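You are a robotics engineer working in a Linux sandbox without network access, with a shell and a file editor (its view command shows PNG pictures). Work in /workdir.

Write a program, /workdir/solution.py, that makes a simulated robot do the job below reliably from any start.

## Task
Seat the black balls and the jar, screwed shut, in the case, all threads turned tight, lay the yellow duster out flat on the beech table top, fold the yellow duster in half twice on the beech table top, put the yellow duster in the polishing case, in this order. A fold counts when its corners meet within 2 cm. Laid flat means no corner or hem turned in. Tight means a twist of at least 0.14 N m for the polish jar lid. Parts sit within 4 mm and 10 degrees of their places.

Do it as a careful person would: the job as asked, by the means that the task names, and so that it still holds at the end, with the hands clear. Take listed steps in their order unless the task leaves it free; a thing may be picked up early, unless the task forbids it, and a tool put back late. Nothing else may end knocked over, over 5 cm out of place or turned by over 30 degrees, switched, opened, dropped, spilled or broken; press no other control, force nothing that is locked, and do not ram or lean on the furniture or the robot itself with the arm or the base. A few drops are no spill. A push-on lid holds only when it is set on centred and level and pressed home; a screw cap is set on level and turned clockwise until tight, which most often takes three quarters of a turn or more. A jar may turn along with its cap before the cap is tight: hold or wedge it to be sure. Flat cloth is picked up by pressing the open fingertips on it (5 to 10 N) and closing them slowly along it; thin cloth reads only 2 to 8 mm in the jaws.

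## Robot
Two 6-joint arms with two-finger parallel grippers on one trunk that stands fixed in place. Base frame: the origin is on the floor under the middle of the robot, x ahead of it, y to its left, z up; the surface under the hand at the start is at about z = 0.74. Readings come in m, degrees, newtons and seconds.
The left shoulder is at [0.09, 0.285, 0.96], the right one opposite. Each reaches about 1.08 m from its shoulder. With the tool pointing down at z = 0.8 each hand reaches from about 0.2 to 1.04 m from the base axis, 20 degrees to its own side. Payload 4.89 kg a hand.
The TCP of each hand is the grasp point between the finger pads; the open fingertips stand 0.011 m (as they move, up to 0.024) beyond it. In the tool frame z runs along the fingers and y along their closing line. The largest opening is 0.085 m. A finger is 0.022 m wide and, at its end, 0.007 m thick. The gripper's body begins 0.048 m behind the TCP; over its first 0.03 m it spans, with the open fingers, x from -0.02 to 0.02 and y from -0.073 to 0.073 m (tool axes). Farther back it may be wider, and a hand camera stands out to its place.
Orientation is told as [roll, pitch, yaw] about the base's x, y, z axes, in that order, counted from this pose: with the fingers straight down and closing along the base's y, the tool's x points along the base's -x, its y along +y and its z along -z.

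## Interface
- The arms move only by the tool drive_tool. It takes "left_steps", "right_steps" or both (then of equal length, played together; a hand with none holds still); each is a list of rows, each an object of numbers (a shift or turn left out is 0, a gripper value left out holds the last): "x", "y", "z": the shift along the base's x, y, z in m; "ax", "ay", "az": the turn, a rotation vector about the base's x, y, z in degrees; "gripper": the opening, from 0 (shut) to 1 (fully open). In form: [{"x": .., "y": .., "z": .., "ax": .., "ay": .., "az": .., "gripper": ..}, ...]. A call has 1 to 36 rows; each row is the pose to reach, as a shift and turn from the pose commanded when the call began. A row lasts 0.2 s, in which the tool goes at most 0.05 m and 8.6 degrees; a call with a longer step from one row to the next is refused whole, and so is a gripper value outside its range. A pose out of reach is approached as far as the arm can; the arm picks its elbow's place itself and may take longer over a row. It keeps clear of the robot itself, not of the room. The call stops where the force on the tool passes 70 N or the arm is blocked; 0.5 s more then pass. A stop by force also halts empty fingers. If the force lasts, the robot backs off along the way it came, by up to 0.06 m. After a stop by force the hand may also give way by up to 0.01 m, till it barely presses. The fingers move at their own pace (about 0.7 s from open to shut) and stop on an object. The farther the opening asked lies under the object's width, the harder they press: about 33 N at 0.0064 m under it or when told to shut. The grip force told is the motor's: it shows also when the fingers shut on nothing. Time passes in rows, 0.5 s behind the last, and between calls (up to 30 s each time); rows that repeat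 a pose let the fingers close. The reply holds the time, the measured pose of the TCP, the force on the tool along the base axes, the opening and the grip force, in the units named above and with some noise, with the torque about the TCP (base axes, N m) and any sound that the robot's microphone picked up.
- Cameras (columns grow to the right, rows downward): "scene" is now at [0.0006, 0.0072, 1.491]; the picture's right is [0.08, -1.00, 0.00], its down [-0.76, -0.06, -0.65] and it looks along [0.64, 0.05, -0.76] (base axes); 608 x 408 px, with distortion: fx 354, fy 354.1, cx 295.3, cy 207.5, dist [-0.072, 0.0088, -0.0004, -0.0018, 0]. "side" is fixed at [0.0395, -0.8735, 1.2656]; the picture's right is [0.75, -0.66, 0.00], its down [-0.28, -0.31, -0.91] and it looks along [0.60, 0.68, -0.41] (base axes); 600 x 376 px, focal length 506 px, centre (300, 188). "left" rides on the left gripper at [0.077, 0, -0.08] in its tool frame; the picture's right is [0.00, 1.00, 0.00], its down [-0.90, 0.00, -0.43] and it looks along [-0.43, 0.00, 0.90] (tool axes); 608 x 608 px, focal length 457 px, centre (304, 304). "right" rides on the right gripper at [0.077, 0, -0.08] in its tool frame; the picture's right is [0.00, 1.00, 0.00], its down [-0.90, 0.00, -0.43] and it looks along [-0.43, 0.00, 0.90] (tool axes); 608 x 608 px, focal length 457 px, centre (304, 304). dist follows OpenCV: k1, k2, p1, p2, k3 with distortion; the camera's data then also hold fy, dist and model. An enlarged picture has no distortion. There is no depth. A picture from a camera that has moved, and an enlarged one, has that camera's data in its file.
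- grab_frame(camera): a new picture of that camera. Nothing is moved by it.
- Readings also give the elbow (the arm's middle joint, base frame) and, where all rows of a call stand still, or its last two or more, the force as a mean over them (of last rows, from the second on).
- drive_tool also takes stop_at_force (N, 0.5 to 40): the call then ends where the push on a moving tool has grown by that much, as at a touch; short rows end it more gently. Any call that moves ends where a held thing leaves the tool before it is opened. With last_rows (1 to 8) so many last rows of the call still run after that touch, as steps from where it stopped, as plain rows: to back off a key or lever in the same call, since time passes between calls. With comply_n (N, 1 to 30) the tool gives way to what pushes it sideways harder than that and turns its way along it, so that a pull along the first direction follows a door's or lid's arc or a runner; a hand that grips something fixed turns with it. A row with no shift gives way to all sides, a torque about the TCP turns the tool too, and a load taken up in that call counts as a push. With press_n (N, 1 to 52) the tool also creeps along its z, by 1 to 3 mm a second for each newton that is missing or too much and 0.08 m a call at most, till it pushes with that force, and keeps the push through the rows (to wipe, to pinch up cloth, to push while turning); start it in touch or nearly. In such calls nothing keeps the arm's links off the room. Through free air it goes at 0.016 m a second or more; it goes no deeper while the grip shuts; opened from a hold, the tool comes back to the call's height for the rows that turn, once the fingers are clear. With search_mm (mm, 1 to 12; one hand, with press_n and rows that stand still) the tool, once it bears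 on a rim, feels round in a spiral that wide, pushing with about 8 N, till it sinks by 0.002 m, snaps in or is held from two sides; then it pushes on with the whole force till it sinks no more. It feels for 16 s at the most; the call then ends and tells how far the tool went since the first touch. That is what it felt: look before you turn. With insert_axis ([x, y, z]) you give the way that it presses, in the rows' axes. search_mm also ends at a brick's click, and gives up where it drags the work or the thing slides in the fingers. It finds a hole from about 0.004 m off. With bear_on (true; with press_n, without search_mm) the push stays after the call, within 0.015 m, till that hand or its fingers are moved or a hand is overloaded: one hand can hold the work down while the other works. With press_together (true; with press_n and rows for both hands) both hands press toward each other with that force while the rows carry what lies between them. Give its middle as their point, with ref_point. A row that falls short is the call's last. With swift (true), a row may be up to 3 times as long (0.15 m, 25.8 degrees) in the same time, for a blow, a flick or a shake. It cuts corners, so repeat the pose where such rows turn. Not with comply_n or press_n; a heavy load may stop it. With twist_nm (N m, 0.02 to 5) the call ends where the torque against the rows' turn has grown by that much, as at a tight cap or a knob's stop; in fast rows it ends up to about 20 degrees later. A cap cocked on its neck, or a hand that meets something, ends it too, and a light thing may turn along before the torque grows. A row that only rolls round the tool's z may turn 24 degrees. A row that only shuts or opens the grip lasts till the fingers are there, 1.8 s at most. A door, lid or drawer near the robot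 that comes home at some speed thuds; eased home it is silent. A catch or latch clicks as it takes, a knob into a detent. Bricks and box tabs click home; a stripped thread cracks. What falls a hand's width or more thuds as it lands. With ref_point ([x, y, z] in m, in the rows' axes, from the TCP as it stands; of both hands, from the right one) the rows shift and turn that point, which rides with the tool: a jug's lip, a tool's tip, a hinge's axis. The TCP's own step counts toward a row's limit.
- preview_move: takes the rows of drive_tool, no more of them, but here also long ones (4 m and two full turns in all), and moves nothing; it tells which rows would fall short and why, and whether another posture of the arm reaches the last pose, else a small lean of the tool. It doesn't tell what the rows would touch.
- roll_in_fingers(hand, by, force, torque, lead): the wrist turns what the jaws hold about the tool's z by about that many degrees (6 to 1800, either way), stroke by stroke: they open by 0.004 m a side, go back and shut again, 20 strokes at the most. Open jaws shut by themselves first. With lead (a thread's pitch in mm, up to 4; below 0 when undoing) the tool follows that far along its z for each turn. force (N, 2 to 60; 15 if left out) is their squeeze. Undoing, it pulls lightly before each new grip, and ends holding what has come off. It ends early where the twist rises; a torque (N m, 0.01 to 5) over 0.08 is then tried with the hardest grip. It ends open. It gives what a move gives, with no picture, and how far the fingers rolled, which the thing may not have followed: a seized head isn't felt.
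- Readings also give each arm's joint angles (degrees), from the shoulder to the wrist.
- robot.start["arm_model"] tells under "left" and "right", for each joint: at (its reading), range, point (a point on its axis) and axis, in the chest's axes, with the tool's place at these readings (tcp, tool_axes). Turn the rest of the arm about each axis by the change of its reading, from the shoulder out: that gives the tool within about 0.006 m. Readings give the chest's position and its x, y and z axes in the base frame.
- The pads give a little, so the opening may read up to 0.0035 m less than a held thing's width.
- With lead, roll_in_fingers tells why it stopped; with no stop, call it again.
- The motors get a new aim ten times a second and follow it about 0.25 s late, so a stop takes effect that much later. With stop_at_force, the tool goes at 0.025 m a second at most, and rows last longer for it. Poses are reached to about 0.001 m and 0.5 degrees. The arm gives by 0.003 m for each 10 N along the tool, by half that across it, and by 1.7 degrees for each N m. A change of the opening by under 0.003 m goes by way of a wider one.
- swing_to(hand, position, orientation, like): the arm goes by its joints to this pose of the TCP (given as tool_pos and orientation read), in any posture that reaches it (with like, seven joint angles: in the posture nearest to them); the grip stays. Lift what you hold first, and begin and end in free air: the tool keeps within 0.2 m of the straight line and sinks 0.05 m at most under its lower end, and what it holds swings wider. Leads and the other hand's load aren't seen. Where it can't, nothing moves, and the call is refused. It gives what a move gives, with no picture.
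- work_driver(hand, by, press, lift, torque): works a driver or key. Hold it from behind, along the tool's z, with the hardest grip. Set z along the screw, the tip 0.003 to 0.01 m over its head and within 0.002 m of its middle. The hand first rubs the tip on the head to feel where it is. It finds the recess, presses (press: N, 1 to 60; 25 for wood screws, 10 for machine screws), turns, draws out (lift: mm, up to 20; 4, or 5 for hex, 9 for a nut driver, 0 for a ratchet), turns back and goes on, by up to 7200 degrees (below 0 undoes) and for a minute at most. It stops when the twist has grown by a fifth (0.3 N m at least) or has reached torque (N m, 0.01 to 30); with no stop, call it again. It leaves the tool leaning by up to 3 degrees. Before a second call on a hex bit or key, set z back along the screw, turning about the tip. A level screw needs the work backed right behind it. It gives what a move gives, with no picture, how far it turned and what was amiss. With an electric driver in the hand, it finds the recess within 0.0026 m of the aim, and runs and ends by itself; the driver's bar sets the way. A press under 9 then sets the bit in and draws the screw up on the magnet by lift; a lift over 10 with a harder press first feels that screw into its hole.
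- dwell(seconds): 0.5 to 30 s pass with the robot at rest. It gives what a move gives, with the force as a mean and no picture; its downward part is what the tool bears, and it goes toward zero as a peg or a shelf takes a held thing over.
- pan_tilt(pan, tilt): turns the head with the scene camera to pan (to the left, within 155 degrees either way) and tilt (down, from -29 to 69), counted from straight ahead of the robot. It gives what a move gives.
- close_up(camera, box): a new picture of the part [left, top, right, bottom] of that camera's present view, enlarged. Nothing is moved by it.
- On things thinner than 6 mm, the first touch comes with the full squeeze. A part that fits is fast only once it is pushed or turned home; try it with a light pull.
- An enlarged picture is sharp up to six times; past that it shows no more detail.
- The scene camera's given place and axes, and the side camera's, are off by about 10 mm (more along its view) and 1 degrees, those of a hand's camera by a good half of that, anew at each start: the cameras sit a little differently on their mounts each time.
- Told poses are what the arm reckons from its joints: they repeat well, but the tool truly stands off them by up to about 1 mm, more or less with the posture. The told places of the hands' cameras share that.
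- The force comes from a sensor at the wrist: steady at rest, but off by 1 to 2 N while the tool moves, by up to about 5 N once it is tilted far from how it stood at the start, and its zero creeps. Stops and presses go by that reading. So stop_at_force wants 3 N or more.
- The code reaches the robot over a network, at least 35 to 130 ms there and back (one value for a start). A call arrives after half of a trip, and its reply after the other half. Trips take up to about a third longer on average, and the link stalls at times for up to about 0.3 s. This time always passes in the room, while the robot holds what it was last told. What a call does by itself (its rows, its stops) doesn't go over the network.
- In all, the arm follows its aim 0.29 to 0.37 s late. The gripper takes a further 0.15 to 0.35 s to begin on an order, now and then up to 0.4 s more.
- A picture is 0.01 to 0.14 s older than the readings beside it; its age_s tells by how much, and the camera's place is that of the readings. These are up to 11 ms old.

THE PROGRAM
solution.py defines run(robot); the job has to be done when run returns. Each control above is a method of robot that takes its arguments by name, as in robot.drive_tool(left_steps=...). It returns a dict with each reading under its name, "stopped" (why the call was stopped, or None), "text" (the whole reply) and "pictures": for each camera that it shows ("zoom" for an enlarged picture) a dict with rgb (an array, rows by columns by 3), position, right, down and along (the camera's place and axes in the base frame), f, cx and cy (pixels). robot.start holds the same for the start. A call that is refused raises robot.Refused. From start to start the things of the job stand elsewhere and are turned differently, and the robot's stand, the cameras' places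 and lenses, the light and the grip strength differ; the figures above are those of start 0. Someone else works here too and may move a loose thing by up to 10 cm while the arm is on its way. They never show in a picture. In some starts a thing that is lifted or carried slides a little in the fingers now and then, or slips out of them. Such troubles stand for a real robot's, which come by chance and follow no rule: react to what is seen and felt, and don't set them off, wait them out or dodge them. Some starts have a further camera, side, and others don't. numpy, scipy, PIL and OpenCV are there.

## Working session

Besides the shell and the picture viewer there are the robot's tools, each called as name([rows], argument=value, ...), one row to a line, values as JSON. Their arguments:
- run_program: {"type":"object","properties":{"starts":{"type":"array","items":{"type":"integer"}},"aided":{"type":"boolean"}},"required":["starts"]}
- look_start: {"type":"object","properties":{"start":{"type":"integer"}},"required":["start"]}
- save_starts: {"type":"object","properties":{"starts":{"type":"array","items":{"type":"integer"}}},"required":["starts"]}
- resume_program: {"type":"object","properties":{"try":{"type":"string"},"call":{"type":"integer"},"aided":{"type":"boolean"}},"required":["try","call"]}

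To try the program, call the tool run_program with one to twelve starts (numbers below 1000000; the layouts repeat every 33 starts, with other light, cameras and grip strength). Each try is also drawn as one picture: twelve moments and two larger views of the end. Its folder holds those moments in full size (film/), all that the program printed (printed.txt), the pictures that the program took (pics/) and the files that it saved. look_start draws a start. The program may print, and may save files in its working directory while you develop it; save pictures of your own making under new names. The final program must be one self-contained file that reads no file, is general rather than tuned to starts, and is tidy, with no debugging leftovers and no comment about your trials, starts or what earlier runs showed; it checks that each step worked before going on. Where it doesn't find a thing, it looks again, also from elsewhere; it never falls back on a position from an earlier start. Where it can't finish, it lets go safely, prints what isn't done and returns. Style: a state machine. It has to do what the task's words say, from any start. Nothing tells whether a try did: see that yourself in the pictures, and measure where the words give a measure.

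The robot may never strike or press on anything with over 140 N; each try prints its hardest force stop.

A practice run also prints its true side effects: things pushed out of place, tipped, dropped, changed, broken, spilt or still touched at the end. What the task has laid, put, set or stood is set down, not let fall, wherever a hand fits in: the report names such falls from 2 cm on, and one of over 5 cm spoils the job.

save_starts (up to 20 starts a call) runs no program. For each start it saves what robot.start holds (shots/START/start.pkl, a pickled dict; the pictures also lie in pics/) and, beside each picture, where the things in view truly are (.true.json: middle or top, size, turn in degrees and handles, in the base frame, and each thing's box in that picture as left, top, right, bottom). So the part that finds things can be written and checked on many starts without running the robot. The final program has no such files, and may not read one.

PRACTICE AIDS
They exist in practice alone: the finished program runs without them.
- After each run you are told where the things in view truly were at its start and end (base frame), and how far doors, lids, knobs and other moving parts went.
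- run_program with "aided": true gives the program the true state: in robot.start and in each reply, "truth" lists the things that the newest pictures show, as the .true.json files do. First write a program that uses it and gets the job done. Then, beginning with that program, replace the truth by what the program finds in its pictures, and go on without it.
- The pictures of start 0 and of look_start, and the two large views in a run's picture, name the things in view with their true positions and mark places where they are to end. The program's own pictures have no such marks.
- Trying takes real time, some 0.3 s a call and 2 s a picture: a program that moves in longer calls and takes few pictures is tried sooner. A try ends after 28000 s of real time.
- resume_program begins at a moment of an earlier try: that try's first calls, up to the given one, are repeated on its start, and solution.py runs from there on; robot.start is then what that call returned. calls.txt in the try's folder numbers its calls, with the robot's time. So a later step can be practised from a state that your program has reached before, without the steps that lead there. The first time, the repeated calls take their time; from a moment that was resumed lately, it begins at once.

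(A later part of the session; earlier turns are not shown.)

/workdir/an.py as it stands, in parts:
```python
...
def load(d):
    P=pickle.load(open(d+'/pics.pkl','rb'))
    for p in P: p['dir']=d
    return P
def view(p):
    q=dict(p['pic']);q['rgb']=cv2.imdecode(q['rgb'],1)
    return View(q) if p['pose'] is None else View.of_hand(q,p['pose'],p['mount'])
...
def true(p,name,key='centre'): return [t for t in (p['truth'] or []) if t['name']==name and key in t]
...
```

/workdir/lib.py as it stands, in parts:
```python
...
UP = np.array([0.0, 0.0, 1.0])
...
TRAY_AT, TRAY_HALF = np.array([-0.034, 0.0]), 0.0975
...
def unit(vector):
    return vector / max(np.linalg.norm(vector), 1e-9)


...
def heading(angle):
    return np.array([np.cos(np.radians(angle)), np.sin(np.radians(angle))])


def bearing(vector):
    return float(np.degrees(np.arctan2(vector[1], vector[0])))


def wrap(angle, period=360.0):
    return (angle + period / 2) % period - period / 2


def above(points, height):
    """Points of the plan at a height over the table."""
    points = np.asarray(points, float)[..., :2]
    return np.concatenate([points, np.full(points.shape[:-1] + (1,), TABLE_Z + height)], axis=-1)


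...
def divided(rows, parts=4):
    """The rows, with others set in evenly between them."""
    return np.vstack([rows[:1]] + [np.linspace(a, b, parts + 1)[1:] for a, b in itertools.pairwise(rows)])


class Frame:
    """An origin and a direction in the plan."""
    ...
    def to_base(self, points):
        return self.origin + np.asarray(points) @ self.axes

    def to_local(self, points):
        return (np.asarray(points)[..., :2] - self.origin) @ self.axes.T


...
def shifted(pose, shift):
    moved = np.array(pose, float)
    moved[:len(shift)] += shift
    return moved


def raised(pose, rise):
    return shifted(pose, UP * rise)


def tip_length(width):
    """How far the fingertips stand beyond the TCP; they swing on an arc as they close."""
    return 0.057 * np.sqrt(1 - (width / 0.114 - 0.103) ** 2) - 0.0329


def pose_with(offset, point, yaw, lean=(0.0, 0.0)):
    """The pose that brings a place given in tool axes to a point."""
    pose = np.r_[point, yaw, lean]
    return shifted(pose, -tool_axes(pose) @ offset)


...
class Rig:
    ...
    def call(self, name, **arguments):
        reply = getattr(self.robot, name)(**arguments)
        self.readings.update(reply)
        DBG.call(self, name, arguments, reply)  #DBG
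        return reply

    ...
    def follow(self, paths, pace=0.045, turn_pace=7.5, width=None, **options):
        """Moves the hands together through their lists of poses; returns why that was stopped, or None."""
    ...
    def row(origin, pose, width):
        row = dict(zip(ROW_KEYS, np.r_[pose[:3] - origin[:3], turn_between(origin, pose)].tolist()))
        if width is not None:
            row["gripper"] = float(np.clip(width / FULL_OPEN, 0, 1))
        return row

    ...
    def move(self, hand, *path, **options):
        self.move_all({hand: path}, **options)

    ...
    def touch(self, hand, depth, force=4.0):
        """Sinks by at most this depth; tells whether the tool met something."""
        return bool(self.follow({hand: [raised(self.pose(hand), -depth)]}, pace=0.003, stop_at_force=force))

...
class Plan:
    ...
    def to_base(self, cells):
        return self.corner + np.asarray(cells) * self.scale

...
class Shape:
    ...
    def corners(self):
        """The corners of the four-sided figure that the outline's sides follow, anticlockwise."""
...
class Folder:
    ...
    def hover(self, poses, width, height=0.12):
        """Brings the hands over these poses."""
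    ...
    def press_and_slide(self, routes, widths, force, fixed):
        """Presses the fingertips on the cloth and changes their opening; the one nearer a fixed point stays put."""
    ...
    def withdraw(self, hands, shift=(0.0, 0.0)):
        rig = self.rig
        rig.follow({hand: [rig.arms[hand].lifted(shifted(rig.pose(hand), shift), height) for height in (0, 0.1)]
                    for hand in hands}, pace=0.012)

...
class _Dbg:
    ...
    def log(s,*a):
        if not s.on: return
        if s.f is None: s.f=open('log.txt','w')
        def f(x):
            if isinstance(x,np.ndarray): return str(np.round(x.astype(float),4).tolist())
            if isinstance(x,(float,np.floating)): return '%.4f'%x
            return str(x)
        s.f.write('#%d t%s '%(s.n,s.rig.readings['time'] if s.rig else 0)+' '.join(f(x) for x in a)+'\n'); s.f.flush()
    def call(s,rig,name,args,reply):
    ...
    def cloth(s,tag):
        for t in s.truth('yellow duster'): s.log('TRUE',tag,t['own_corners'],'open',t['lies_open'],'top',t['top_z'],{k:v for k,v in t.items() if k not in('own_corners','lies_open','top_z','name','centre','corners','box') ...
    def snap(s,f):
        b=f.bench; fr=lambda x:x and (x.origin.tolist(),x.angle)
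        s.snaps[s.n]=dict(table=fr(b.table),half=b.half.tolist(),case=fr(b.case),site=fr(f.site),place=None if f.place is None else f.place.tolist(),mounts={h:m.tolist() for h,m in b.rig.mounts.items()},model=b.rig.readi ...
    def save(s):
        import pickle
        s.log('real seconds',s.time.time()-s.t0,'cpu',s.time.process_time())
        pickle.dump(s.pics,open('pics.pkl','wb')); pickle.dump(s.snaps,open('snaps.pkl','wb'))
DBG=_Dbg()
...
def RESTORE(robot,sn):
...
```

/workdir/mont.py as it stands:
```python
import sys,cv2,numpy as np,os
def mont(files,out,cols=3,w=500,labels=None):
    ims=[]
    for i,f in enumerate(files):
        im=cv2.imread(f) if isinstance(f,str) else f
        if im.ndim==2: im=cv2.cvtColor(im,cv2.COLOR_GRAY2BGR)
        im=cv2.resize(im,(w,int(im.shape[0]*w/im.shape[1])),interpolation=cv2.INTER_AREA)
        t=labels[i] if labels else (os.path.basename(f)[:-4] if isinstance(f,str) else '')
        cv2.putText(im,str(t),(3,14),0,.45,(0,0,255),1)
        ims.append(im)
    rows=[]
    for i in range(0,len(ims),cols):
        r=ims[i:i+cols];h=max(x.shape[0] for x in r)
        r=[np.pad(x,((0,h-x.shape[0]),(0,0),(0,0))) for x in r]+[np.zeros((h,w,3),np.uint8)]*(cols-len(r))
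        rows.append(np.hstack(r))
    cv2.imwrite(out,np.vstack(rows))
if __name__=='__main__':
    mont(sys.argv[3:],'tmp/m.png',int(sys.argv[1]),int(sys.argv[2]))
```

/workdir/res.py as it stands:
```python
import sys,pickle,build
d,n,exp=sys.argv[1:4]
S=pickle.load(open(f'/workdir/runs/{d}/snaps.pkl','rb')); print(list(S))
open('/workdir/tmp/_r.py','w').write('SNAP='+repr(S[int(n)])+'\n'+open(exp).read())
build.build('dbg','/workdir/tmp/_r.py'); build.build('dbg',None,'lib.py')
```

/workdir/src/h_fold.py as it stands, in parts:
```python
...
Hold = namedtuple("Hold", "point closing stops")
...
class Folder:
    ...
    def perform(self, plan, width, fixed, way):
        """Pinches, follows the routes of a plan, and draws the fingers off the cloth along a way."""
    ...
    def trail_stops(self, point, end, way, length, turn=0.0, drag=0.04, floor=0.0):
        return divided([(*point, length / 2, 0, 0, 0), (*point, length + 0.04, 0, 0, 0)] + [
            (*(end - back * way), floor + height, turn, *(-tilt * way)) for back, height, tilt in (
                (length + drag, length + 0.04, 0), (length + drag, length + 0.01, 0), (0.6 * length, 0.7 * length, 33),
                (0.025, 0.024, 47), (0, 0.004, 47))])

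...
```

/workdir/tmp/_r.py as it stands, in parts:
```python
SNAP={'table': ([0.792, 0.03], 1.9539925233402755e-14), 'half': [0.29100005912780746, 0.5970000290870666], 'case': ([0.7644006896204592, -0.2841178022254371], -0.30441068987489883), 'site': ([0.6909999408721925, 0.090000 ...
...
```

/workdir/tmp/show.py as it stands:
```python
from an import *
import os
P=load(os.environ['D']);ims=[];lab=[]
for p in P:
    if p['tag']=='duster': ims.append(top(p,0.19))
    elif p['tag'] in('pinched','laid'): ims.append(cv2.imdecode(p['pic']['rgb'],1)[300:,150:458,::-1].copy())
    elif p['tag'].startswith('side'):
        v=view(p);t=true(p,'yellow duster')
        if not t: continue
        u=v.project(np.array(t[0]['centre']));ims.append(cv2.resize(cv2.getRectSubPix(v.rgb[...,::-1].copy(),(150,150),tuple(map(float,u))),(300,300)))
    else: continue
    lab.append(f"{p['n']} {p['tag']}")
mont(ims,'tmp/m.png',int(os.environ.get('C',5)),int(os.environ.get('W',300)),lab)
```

View /workdir/tmp/m.png

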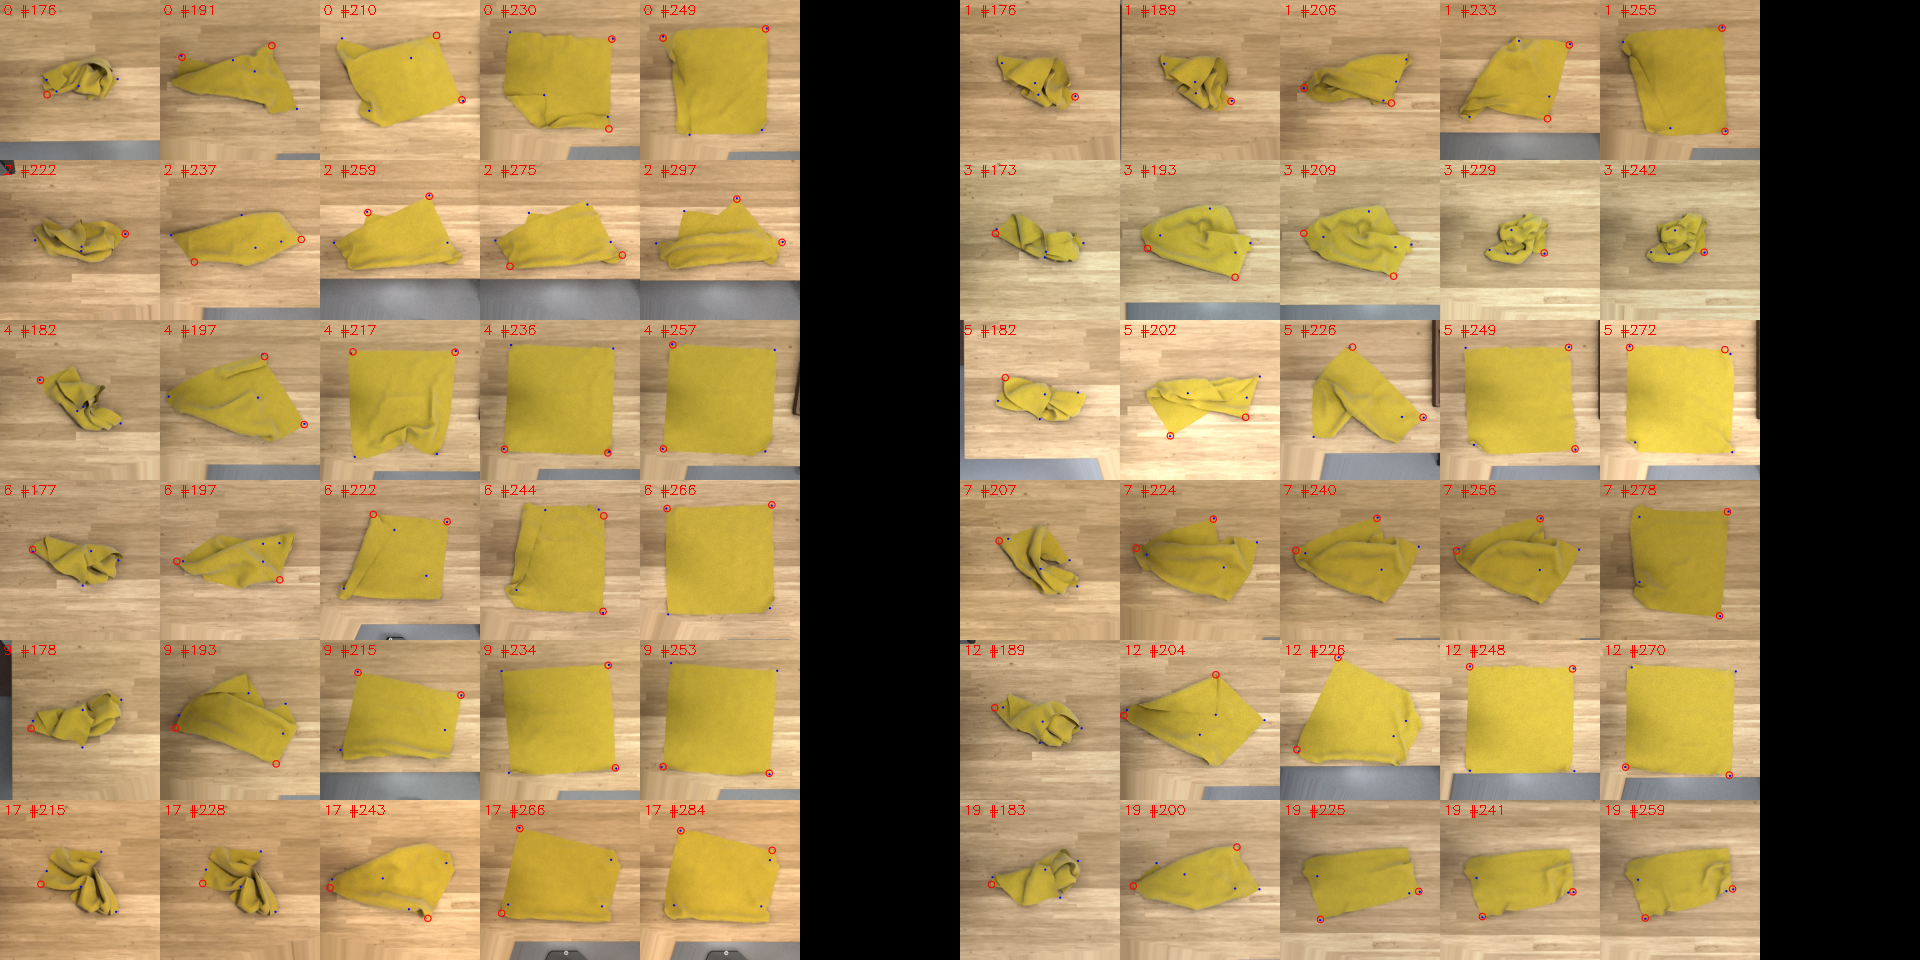

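```bash
cd /workdir; grep -h "'E'\|E=" exp/e[3-6].py | cut -c1-600 | head -5; grep -n "^P" tmp/src_009/h_fold.py; sed -n '/def spread_plan/,/def spread(/p' tmp/src_009/h_fold.py | cut -c1-180
cat > exp/e13.py <<'E'
def run(robot):
    rig,b,f=RESTORE(robot,SNAP); T=b.table; X=T.axes[0]
    def see(t):
        sh=f.see(); DBG.snap(f); return sh
    def side(t): rig.call('grab_frame',camera='scene'); DBG.pics[-1]['tag']='side '+t; DBG.cloth(t)
    def quad(sh): C=sh.corners(); return np.roll(C,-np.argmin(C.sum(1)),0)
    try:
        c=quad(see('a')); DBG.log('C',c); way=unit(c[0]+c[3]-c[1]-c[2])
        a,d=(c[0]+c[1])/2,(c[2]+c[3])/2; u=unit(d-a)
        plan=f.plan([Hold(x,bearing(way),f.trail_stops(x,x+0.08*way,way,0.125)) for x in (a+0.02*u,d-0.016*u)],0)
        DBG.log('plan',plan[0],*[r[0] for r in plan[1].values()])
        f.perform(plan,0.05,None,way)
        c=quad(see('b')); DBG.log('C',c)
        way=unit(c[2]-c[0]); x=c[2]-0.04*way; tray=b.case.to_base(TRAY_AT); opts=[]
        for k in range(4):
            w=heading(b.case.angle+45+90*k); tn=wrap(bearing(w)-bearing(way))
            q=f.plan([Hold(x,bearing(way),f.trail_stops(x,tray+0.05*w,w,0.15,tn,0.0,0.005))],0)
            if q and k in(1,2): opts.append((q,w))
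        plan,w=min(opts,key=lambda q:q[0][0]); f.perform(plan,0.045,None,w)
        f.place=tray; see('in')
    finally: DBG.save()
E
python3 res.py 018_start78 200 exp/e13.py
```

```text
    V={'A':{},'B':dict(release='press'),'C':dict(inset=.005),'D':dict(inset=.035,width=.036,release='press'),'E':dict(diagonal=False,inset=.02),'F':dict(follow=0.0,inset=.018,release='press')}
    v={0:'A',4:'A',1:'B',6:'B',2:'C',17:'C',3:'D',19:'D',12:'E',9:'E',5:'F',7:'F'}[S]; P.update(V[v]); DBG.log('VARIANT',v,S)
8:P = dict(width=0.04, inset=0.013, press=7, release="iron", diagonal=True, follow=1.0)
    def spread_plan(self, tips):
        """A plan to lift the duster by two tips and trail it onto the site, toward the robot if that can be done."""
        site, plans = self.site, []
        points = np.array([tip.point + P["inset"] * tip.inward for tip in tips])
        across = bearing(points[0] - points[1]) + 90
        first = Frame(points.mean(axis=0), site.angle + wrap(across - site.angle, 180))
        swing, over = site.angle - first.angle, (first.origin + self.place) / 2
        body = np.sign(first.to_local(self.place)[0])
        for sense in (-1, 1):
            holds = []
            for point, tip in zip(points, tips):
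                side = np.sign(first.to_local(point)[1])
                closing = bearing(tip.inward) if P["diagonal"] else first.angle
                half = first.to_local(point + P["diagonal"] * P["follow"] * P["width"] / 2 * tip.inward)[1] - 0.002 * side
                square = wrap(first.angle - closing, 180)
                stations = [(first.origin + 0.02 * body * first.axes[0], 0.04, 0, 0), (over, 0.22, 0, square),
                            (site.to_base([-0.2 * sense, 0]), 0.36, swing, square),
                            (site.to_base([-0.2 * sense, 0]), 0.30, swing, square),
                            (site.to_base([0.08 * sense, 0]), 0.035, swing, square + 35 * side * sense * P["diagonal"]),
                            (site.to_base([0.125 * sense, 0]), 0.004, swing, square + 40 * side * sense * P["diagonal"])]
                holds.append(Hold(point, closing, divided([(*Frame(middle, first.angle + turn).to_base([0, half]), height, turn + twist)
                                                           for middle, height, turn, twist in stations])))
            plan = self.plan(holds, slack=45)
            if plan:
                plans.append((plan[0] + 0.3 * sense, plan[1]))
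        return min(plans, key=lambda plan: plan[0], default=None)

    def spread(self, shape):
[110, 125, 144, 163, 182, 200, 216, 238]
```

resume_program(try="018_start78", call=200, aided=true)

```text
start 78: the program ran to its end; ended at 503 s after 38 calls; force stops 0; side effects: none; picture: runs/020_start78/film.png
truly, at the start (base frame, m): polish jar middle [0.708, -0.464, 0.763], turned -115.0 degrees; black ball middle [0.599, -0.207, 0.746], turned -95.0 degrees; black ball middle [0.578, -0.326, 0.751], turned -79.0 degrees; polish jar lid middle [0.672, -0.104, 0.746], turned -151.0 degrees; yellow duster middle [0.776, 0.351, 0.762], its own corners [[0.786, 0.357, 0.74], [0.767, 0.25, 0.742], [0.723, 0.362, 0.765], [0.825, 0.466, 0.741]], 23% lying open; beech table top top [0.793, 0.03, 0.74], turned 90.0 degrees; polishing case top [0.729, -0.285, 0.745], turned -90.0 degrees; ball rest middle [0.571, -0.306, 0.744], turned 23.0 degrees; polishing case middle [0.763, -0.285, 0.75], turned -90.0 degrees
truly, at the end (base frame, m): polish jar middle [0.856, -0.285, 0.767], turned -92.0 degrees; black ball middle [0.599, -0.207, 0.746], turned -95.0 degrees; black ball middle [0.578, -0.326, 0.751], turned -79.0 degrees; polish jar lid middle [0.856, -0.285, 0.788], turned 105.0 degrees; yellow duster middle [0.75, -0.301, 0.754], its own corners [[0.706, -0.258, 0.746], [0.667, -0.24, 0.752], [0.668, -0.302, 0.746], [0.732, -0.259, 0.748]], 27% lying open; beech table top top [0.793, 0.03, 0.74], turned 90.0 degrees; polishing case top [0.73, -0.285, 0.745], turned -90.0 degrees; ball rest middle [0.571, -0.306, 0.744], turned 23.0 degrees; polishing case middle [0.764, -0.285, 0.75], turned -90.0 degrees
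```

```bash
cd /workdir; cat > tmp/r.sh <<'E'
D=$(ls -d runs/* | tail -1); export D
grep -h "TRUE\|plan\| C \|SETB\|NOTE" $D/log.txt | cut -c1-230; grep -A1 "'press_n': 9" $D/log.txt | grep -v press_n | grep -o " w [0-9.]*" | tr -d '\n'; C=${C:-6} W=${W:-260} python3 - < tmp/show.py
E
C=5 W=300 bash tmp/r.sh
```

```text
#3 t419.0 TRUE seen [[0.846, 0.146, 0.741], [0.836, 0.146, 0.754], [0.551, 0.144, 0.75], [0.552, 0.143, 0.749]] open 0.4900 top 0.7570 {}
#3 t419.0 C [[0.5519, -0.0007], [0.8452, 0.0045], [0.8483, 0.1518], [0.5534, 0.1474]]
#3 t419.0 plan 1.0989 [0.6989, 0.0219, 0.7638, 90.9434, -0.0, 0.0] [0.7005, 0.1377, 0.7653, -89.0566, 0.1646, -9.9986]
#15 t447.8 TRUE laid [[0.752, 0.145, 0.741], [0.733, 0.155, 0.753], [0.744, 0.148, 0.743], [0.752, 0.141, 0.741]] open 0.2500 top 0.7640 {}
#21 t462.0 TRUE seen [[0.752, 0.145, 0.741], [0.733, 0.155, 0.753], [0.744, 0.149, 0.743], [0.752, 0.141, 0.741]] open 0.2700 top 0.7630 {}
#21 t462.0 C [[0.6077, 0.0006], [0.7572, 0.0018], [0.7551, 0.1544], [0.5991, 0.1494]]
#32 t495.2 TRUE laid [[0.709, -0.249, 0.745], [0.678, -0.249, 0.767], [0.669, -0.302, 0.75], [0.729, -0.259, 0.747]] open 0.2600 top 0.7920 {}
#37 t503.2 TRUE seen [[0.706, -0.258, 0.746], [0.667, -0.24, 0.752], [0.668, -0.302, 0.746], [0.732, -0.259, 0.748]] open 0.2700 top 0.7820 {}
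 w 0.0036 w 0.0028 w 0.0025
```

View /workdir/tmp/m.png

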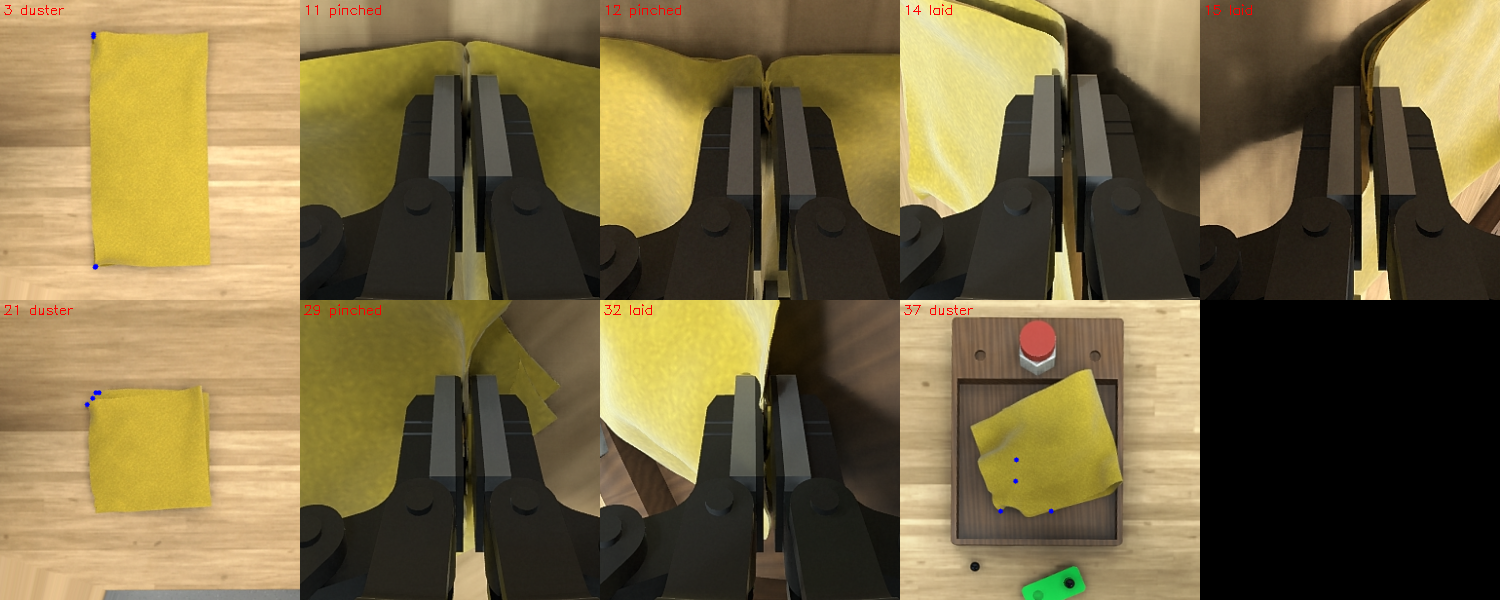

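```bash
cd /workdir; python3 - <<'E'
from an import *
for s in range(33):
    T=[t for f in glob.glob(f'shots/{s}/pics/*.true.json') for t in json.load(open(f))['things']]
    g=lambda n,k='centre':[t for t in T if t['name']==n and k in t][0]
    tb=g('beech table top','top'); c=g('polishing case'); ct=g('polishing case','top')
    ang=[v for k,v in tb.items() if 'turn' in k or 'yaw' in k][0]
    F=Frame(tb['top'][:2],ang-90); C=Frame(c['centre'][:2],bearing(np.subtract(c['centre'],ct['top'])))
    print(s,'tab',np.round(F.origin,2),'case',np.round(F.to_local(C.origin),3),round(C.angle-F.angle),'rest in case',np.round(C.to_local(g('ball rest')['centre']),2),sorted({t['name'] for t in T}-{'beech table top','polishing case','ball rest','black ball','polish jar','polish jar lid','yellow duster'}))
E
cat > exp/e13.py <<'E'
def run(robot):
    rig,b,f=RESTORE(robot,SNAP); T=b.table; X=T.axes[0]; H='right'
    def see(t):
        sh=f.see(); DBG.snap(f); return sh
    def side(t): rig.call('grab_frame',camera='scene'); DBG.pics[-1]['tag']='side '+t; DBG.cloth(t)
    def pic(): rig.view(H); DBG.pics[-1]['tag']='pinched'
    def quad(sh): C=sh.corners(); return np.roll(C,-np.argmin(C.sum(1)),0)
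    def slide(p,yaw,q,turn):
        w=0.08; a=pose_with(UP*tip_length(w),above(p,0.002),yaw)
        f.hover({H:a},w); rig.move(H,raised(a,0.02)); rig.touch(H,0.025); rig.call('drive_tool',right_steps=[{'z':0.0}]*4,press_n=5)
        g=rig.pose(H); g[:2]=q; g[3]+=turn
        rig.follow({H:[g]},pace=0.01,turn_pace=5,press_n=5); f.withdraw([H])
    try:
        c=quad(see('a')); DBG.log('C',c); way=unit(c[0]+c[3]-c[1]-c[2])
        a,d=(c[0]+c[1])/2,(c[2]+c[3])/2; u=unit(d-a)
        plan=f.plan([Hold(x,bearing(way),f.trail_stops(x,x+0.08*way,way,0.125)) for x in (a+0.02*u,d-0.016*u)],0)
        f.perform(plan,0.05,None,way)
        c=quad(see('b')); DBG.log('C',c); tray=b.case.to_base(TRAY_AT); w=-b.case.axes[1]
        way=unit(c[0]+c[3]-c[1]-c[2])
        slide(c.mean(0),bearing(-way),tray-0.27*w,wrap(bearing(w)-bearing(way))); f.place=tray-0.27*w
        c=quad(see('c')); e=(c[0]+c[1])/2; W=0.044; x=e-(0.006+W/2)*w; p=x-W/2*w; end=tray+(0.08-0.006-W)*w
        plan=f.plan([Hold(x,bearing(w),divided([(*(p+0.015*w),0.055,0,0,0),(*(tray-0.07*w),0.055,0,0,0),(*(end-0.02*w),0.03,0,0,0),(*end,0.018,0,0,0)]))],0)
        R=plan[1]; f.press_and_slide(R,(W,0),9,f.place); pic()
        rig.move(H,*R[H][1:6],pace=0.015); side('rim'); rig.move(H,*R[H][6:],pace=0.015); side('in'); rig.touch(H,0.02); pic()
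        pose=rig.pose(H); op=np.r_[np.linspace(0.004,W+0.006,12),W+0.006]
        rig.call('drive_tool',right_steps=[rig.row(pose,shifted(pose,w*(a-0.004)/2),o) for a,o in itertools.pairwise(op)],press_n=5); pic(); f.withdraw([H])
        f.place=tray; see('in')
    finally: DBG.save()
E
python3 res.py 018_start78 200 exp/e13.py
```

```text
0 tab [0.74 0.08] case [-0.03  -0.315] 0 rest in case [-0.2  -0.08] ['light switch rocker']
1 tab [0.74 0.08] case [-0.03  -0.315] 0 rest in case [-0.21 -0.02] ['light switch rocker']
2 tab [0.79 0.13] case [-0.03  -0.315] 0 rest in case [-0.2  -0.08] []
[110, 125, 144, 163, 182, 200, 216, 238]Traceback (most recent call last):
  File "<stdin>", line 5, in <module>
  File "<stdin>", line 4, in <lambda>
IndexError: list index out of range
```

resume_program(try="018_start78", call=200, aided=true)

```text
start 78: the program ran to its end; ended at 523 s after 51 calls; force stops 0; side effects: none; picture: runs/021_start78/film.png
truly, at the start (base frame, m): polish jar middle [0.708, -0.464, 0.763], turned -115.0 degrees; black ball middle [0.599, -0.207, 0.746], turned -95.0 degrees; black ball middle [0.578, -0.326, 0.751], turned -79.0 degrees; polish jar lid middle [0.672, -0.104, 0.746], turned -151.0 degrees; yellow duster middle [0.776, 0.351, 0.762], its own corners [[0.786, 0.357, 0.74], [0.767, 0.25, 0.742], [0.723, 0.362, 0.765], [0.825, 0.466, 0.741]], 23% lying open; beech table top top [0.793, 0.03, 0.74], turned 90.0 degrees; polishing case top [0.729, -0.285, 0.745], turned -90.0 degrees; ball rest middle [0.571, -0.306, 0.744], turned 23.0 degrees; polishing case middle [0.763, -0.285, 0.75], turned -90.0 degrees
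truly, at the end (base frame, m): polish jar middle [0.856, -0.285, 0.767], turned -92.0 degrees; black ball middle [0.599, -0.207, 0.746], turned -95.0 degrees; black ball middle [0.578, -0.326, 0.751], turned -79.0 degrees; polish jar lid middle [0.856, -0.285, 0.788], turned 105.0 degrees; yellow duster middle [0.735, -0.275, 0.75], its own corners [[0.684, -0.201, 0.75], [0.681, -0.212, 0.762], [0.681, -0.187, 0.758], [0.685, -0.191, 0.755]], 25% lying open; beech table top top [0.793, 0.03, 0.74], turned 90.0 degrees; polishing case top [0.73, -0.285, 0.745], turned -90.0 degrees; ball rest middle [0.571, -0.306, 0.744], turned 23.0 degrees; polishing case middle [0.764, -0.285, 0.75], turned -90.0 degrees
```

```bash
cd /workdir; C=7 W=240 bash tmp/r.sh
```

```text
#3 t419.0 TRUE seen [[0.846, 0.146, 0.741], [0.836, 0.146, 0.754], [0.551, 0.144, 0.75], [0.552, 0.143, 0.749]] open 0.4900 top 0.7570 {}
#3 t419.0 C [[0.5517, -0.0006], [0.845, 0.0045], [0.8482, 0.1517], [0.5533, 0.1475]]
#15 t451.8 TRUE laid [[0.752, 0.147, 0.742], [0.735, 0.15, 0.757], [0.745, 0.152, 0.742], [0.753, 0.146, 0.741]] open 0.2500 top 0.7610 {}
#21 t465.4 TRUE seen [[0.753, 0.147, 0.742], [0.735, 0.15, 0.758], [0.746, 0.152, 0.742], [0.753, 0.146, 0.741]] open 0.2600 top 0.7610 {}
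#21 t465.4 C [[0.6079, 0.0002], [0.758, 0.004], [0.755, 0.1524], [0.6024, 0.1477]]
#31 t490.3 TRUE seen [[0.664, 0.061, 0.742], [0.66, 0.044, 0.757], [0.658, 0.054, 0.742], [0.664, 0.061, 0.741]] open 0.2600 top 0.7610 {}
#40 t508.0 TRUE rim [[0.681, -0.115, 0.743], [0.676, -0.125, 0.752], [0.678, -0.098, 0.743], [0.683, -0.102, 0.743]] open 0.2000 top 0.8230 {}
#42 t511.2 TRUE in [[0.683, -0.2, 0.752], [0.679, -0.215, 0.762], [0.68, -0.187, 0.763], [0.685, -0.191, 0.759]] open 0.2300 top 0.7890 {}
#50 t522.5 TRUE seen [[0.684, -0.201, 0.75], [0.681, -0.212, 0.762], [0.681, -0.187, 0.758], [0.685, -0.191, 0.755]] open 0.2500 top 0.7700 {}
 w 0.0053 w 0.0053 w 0.0020
```

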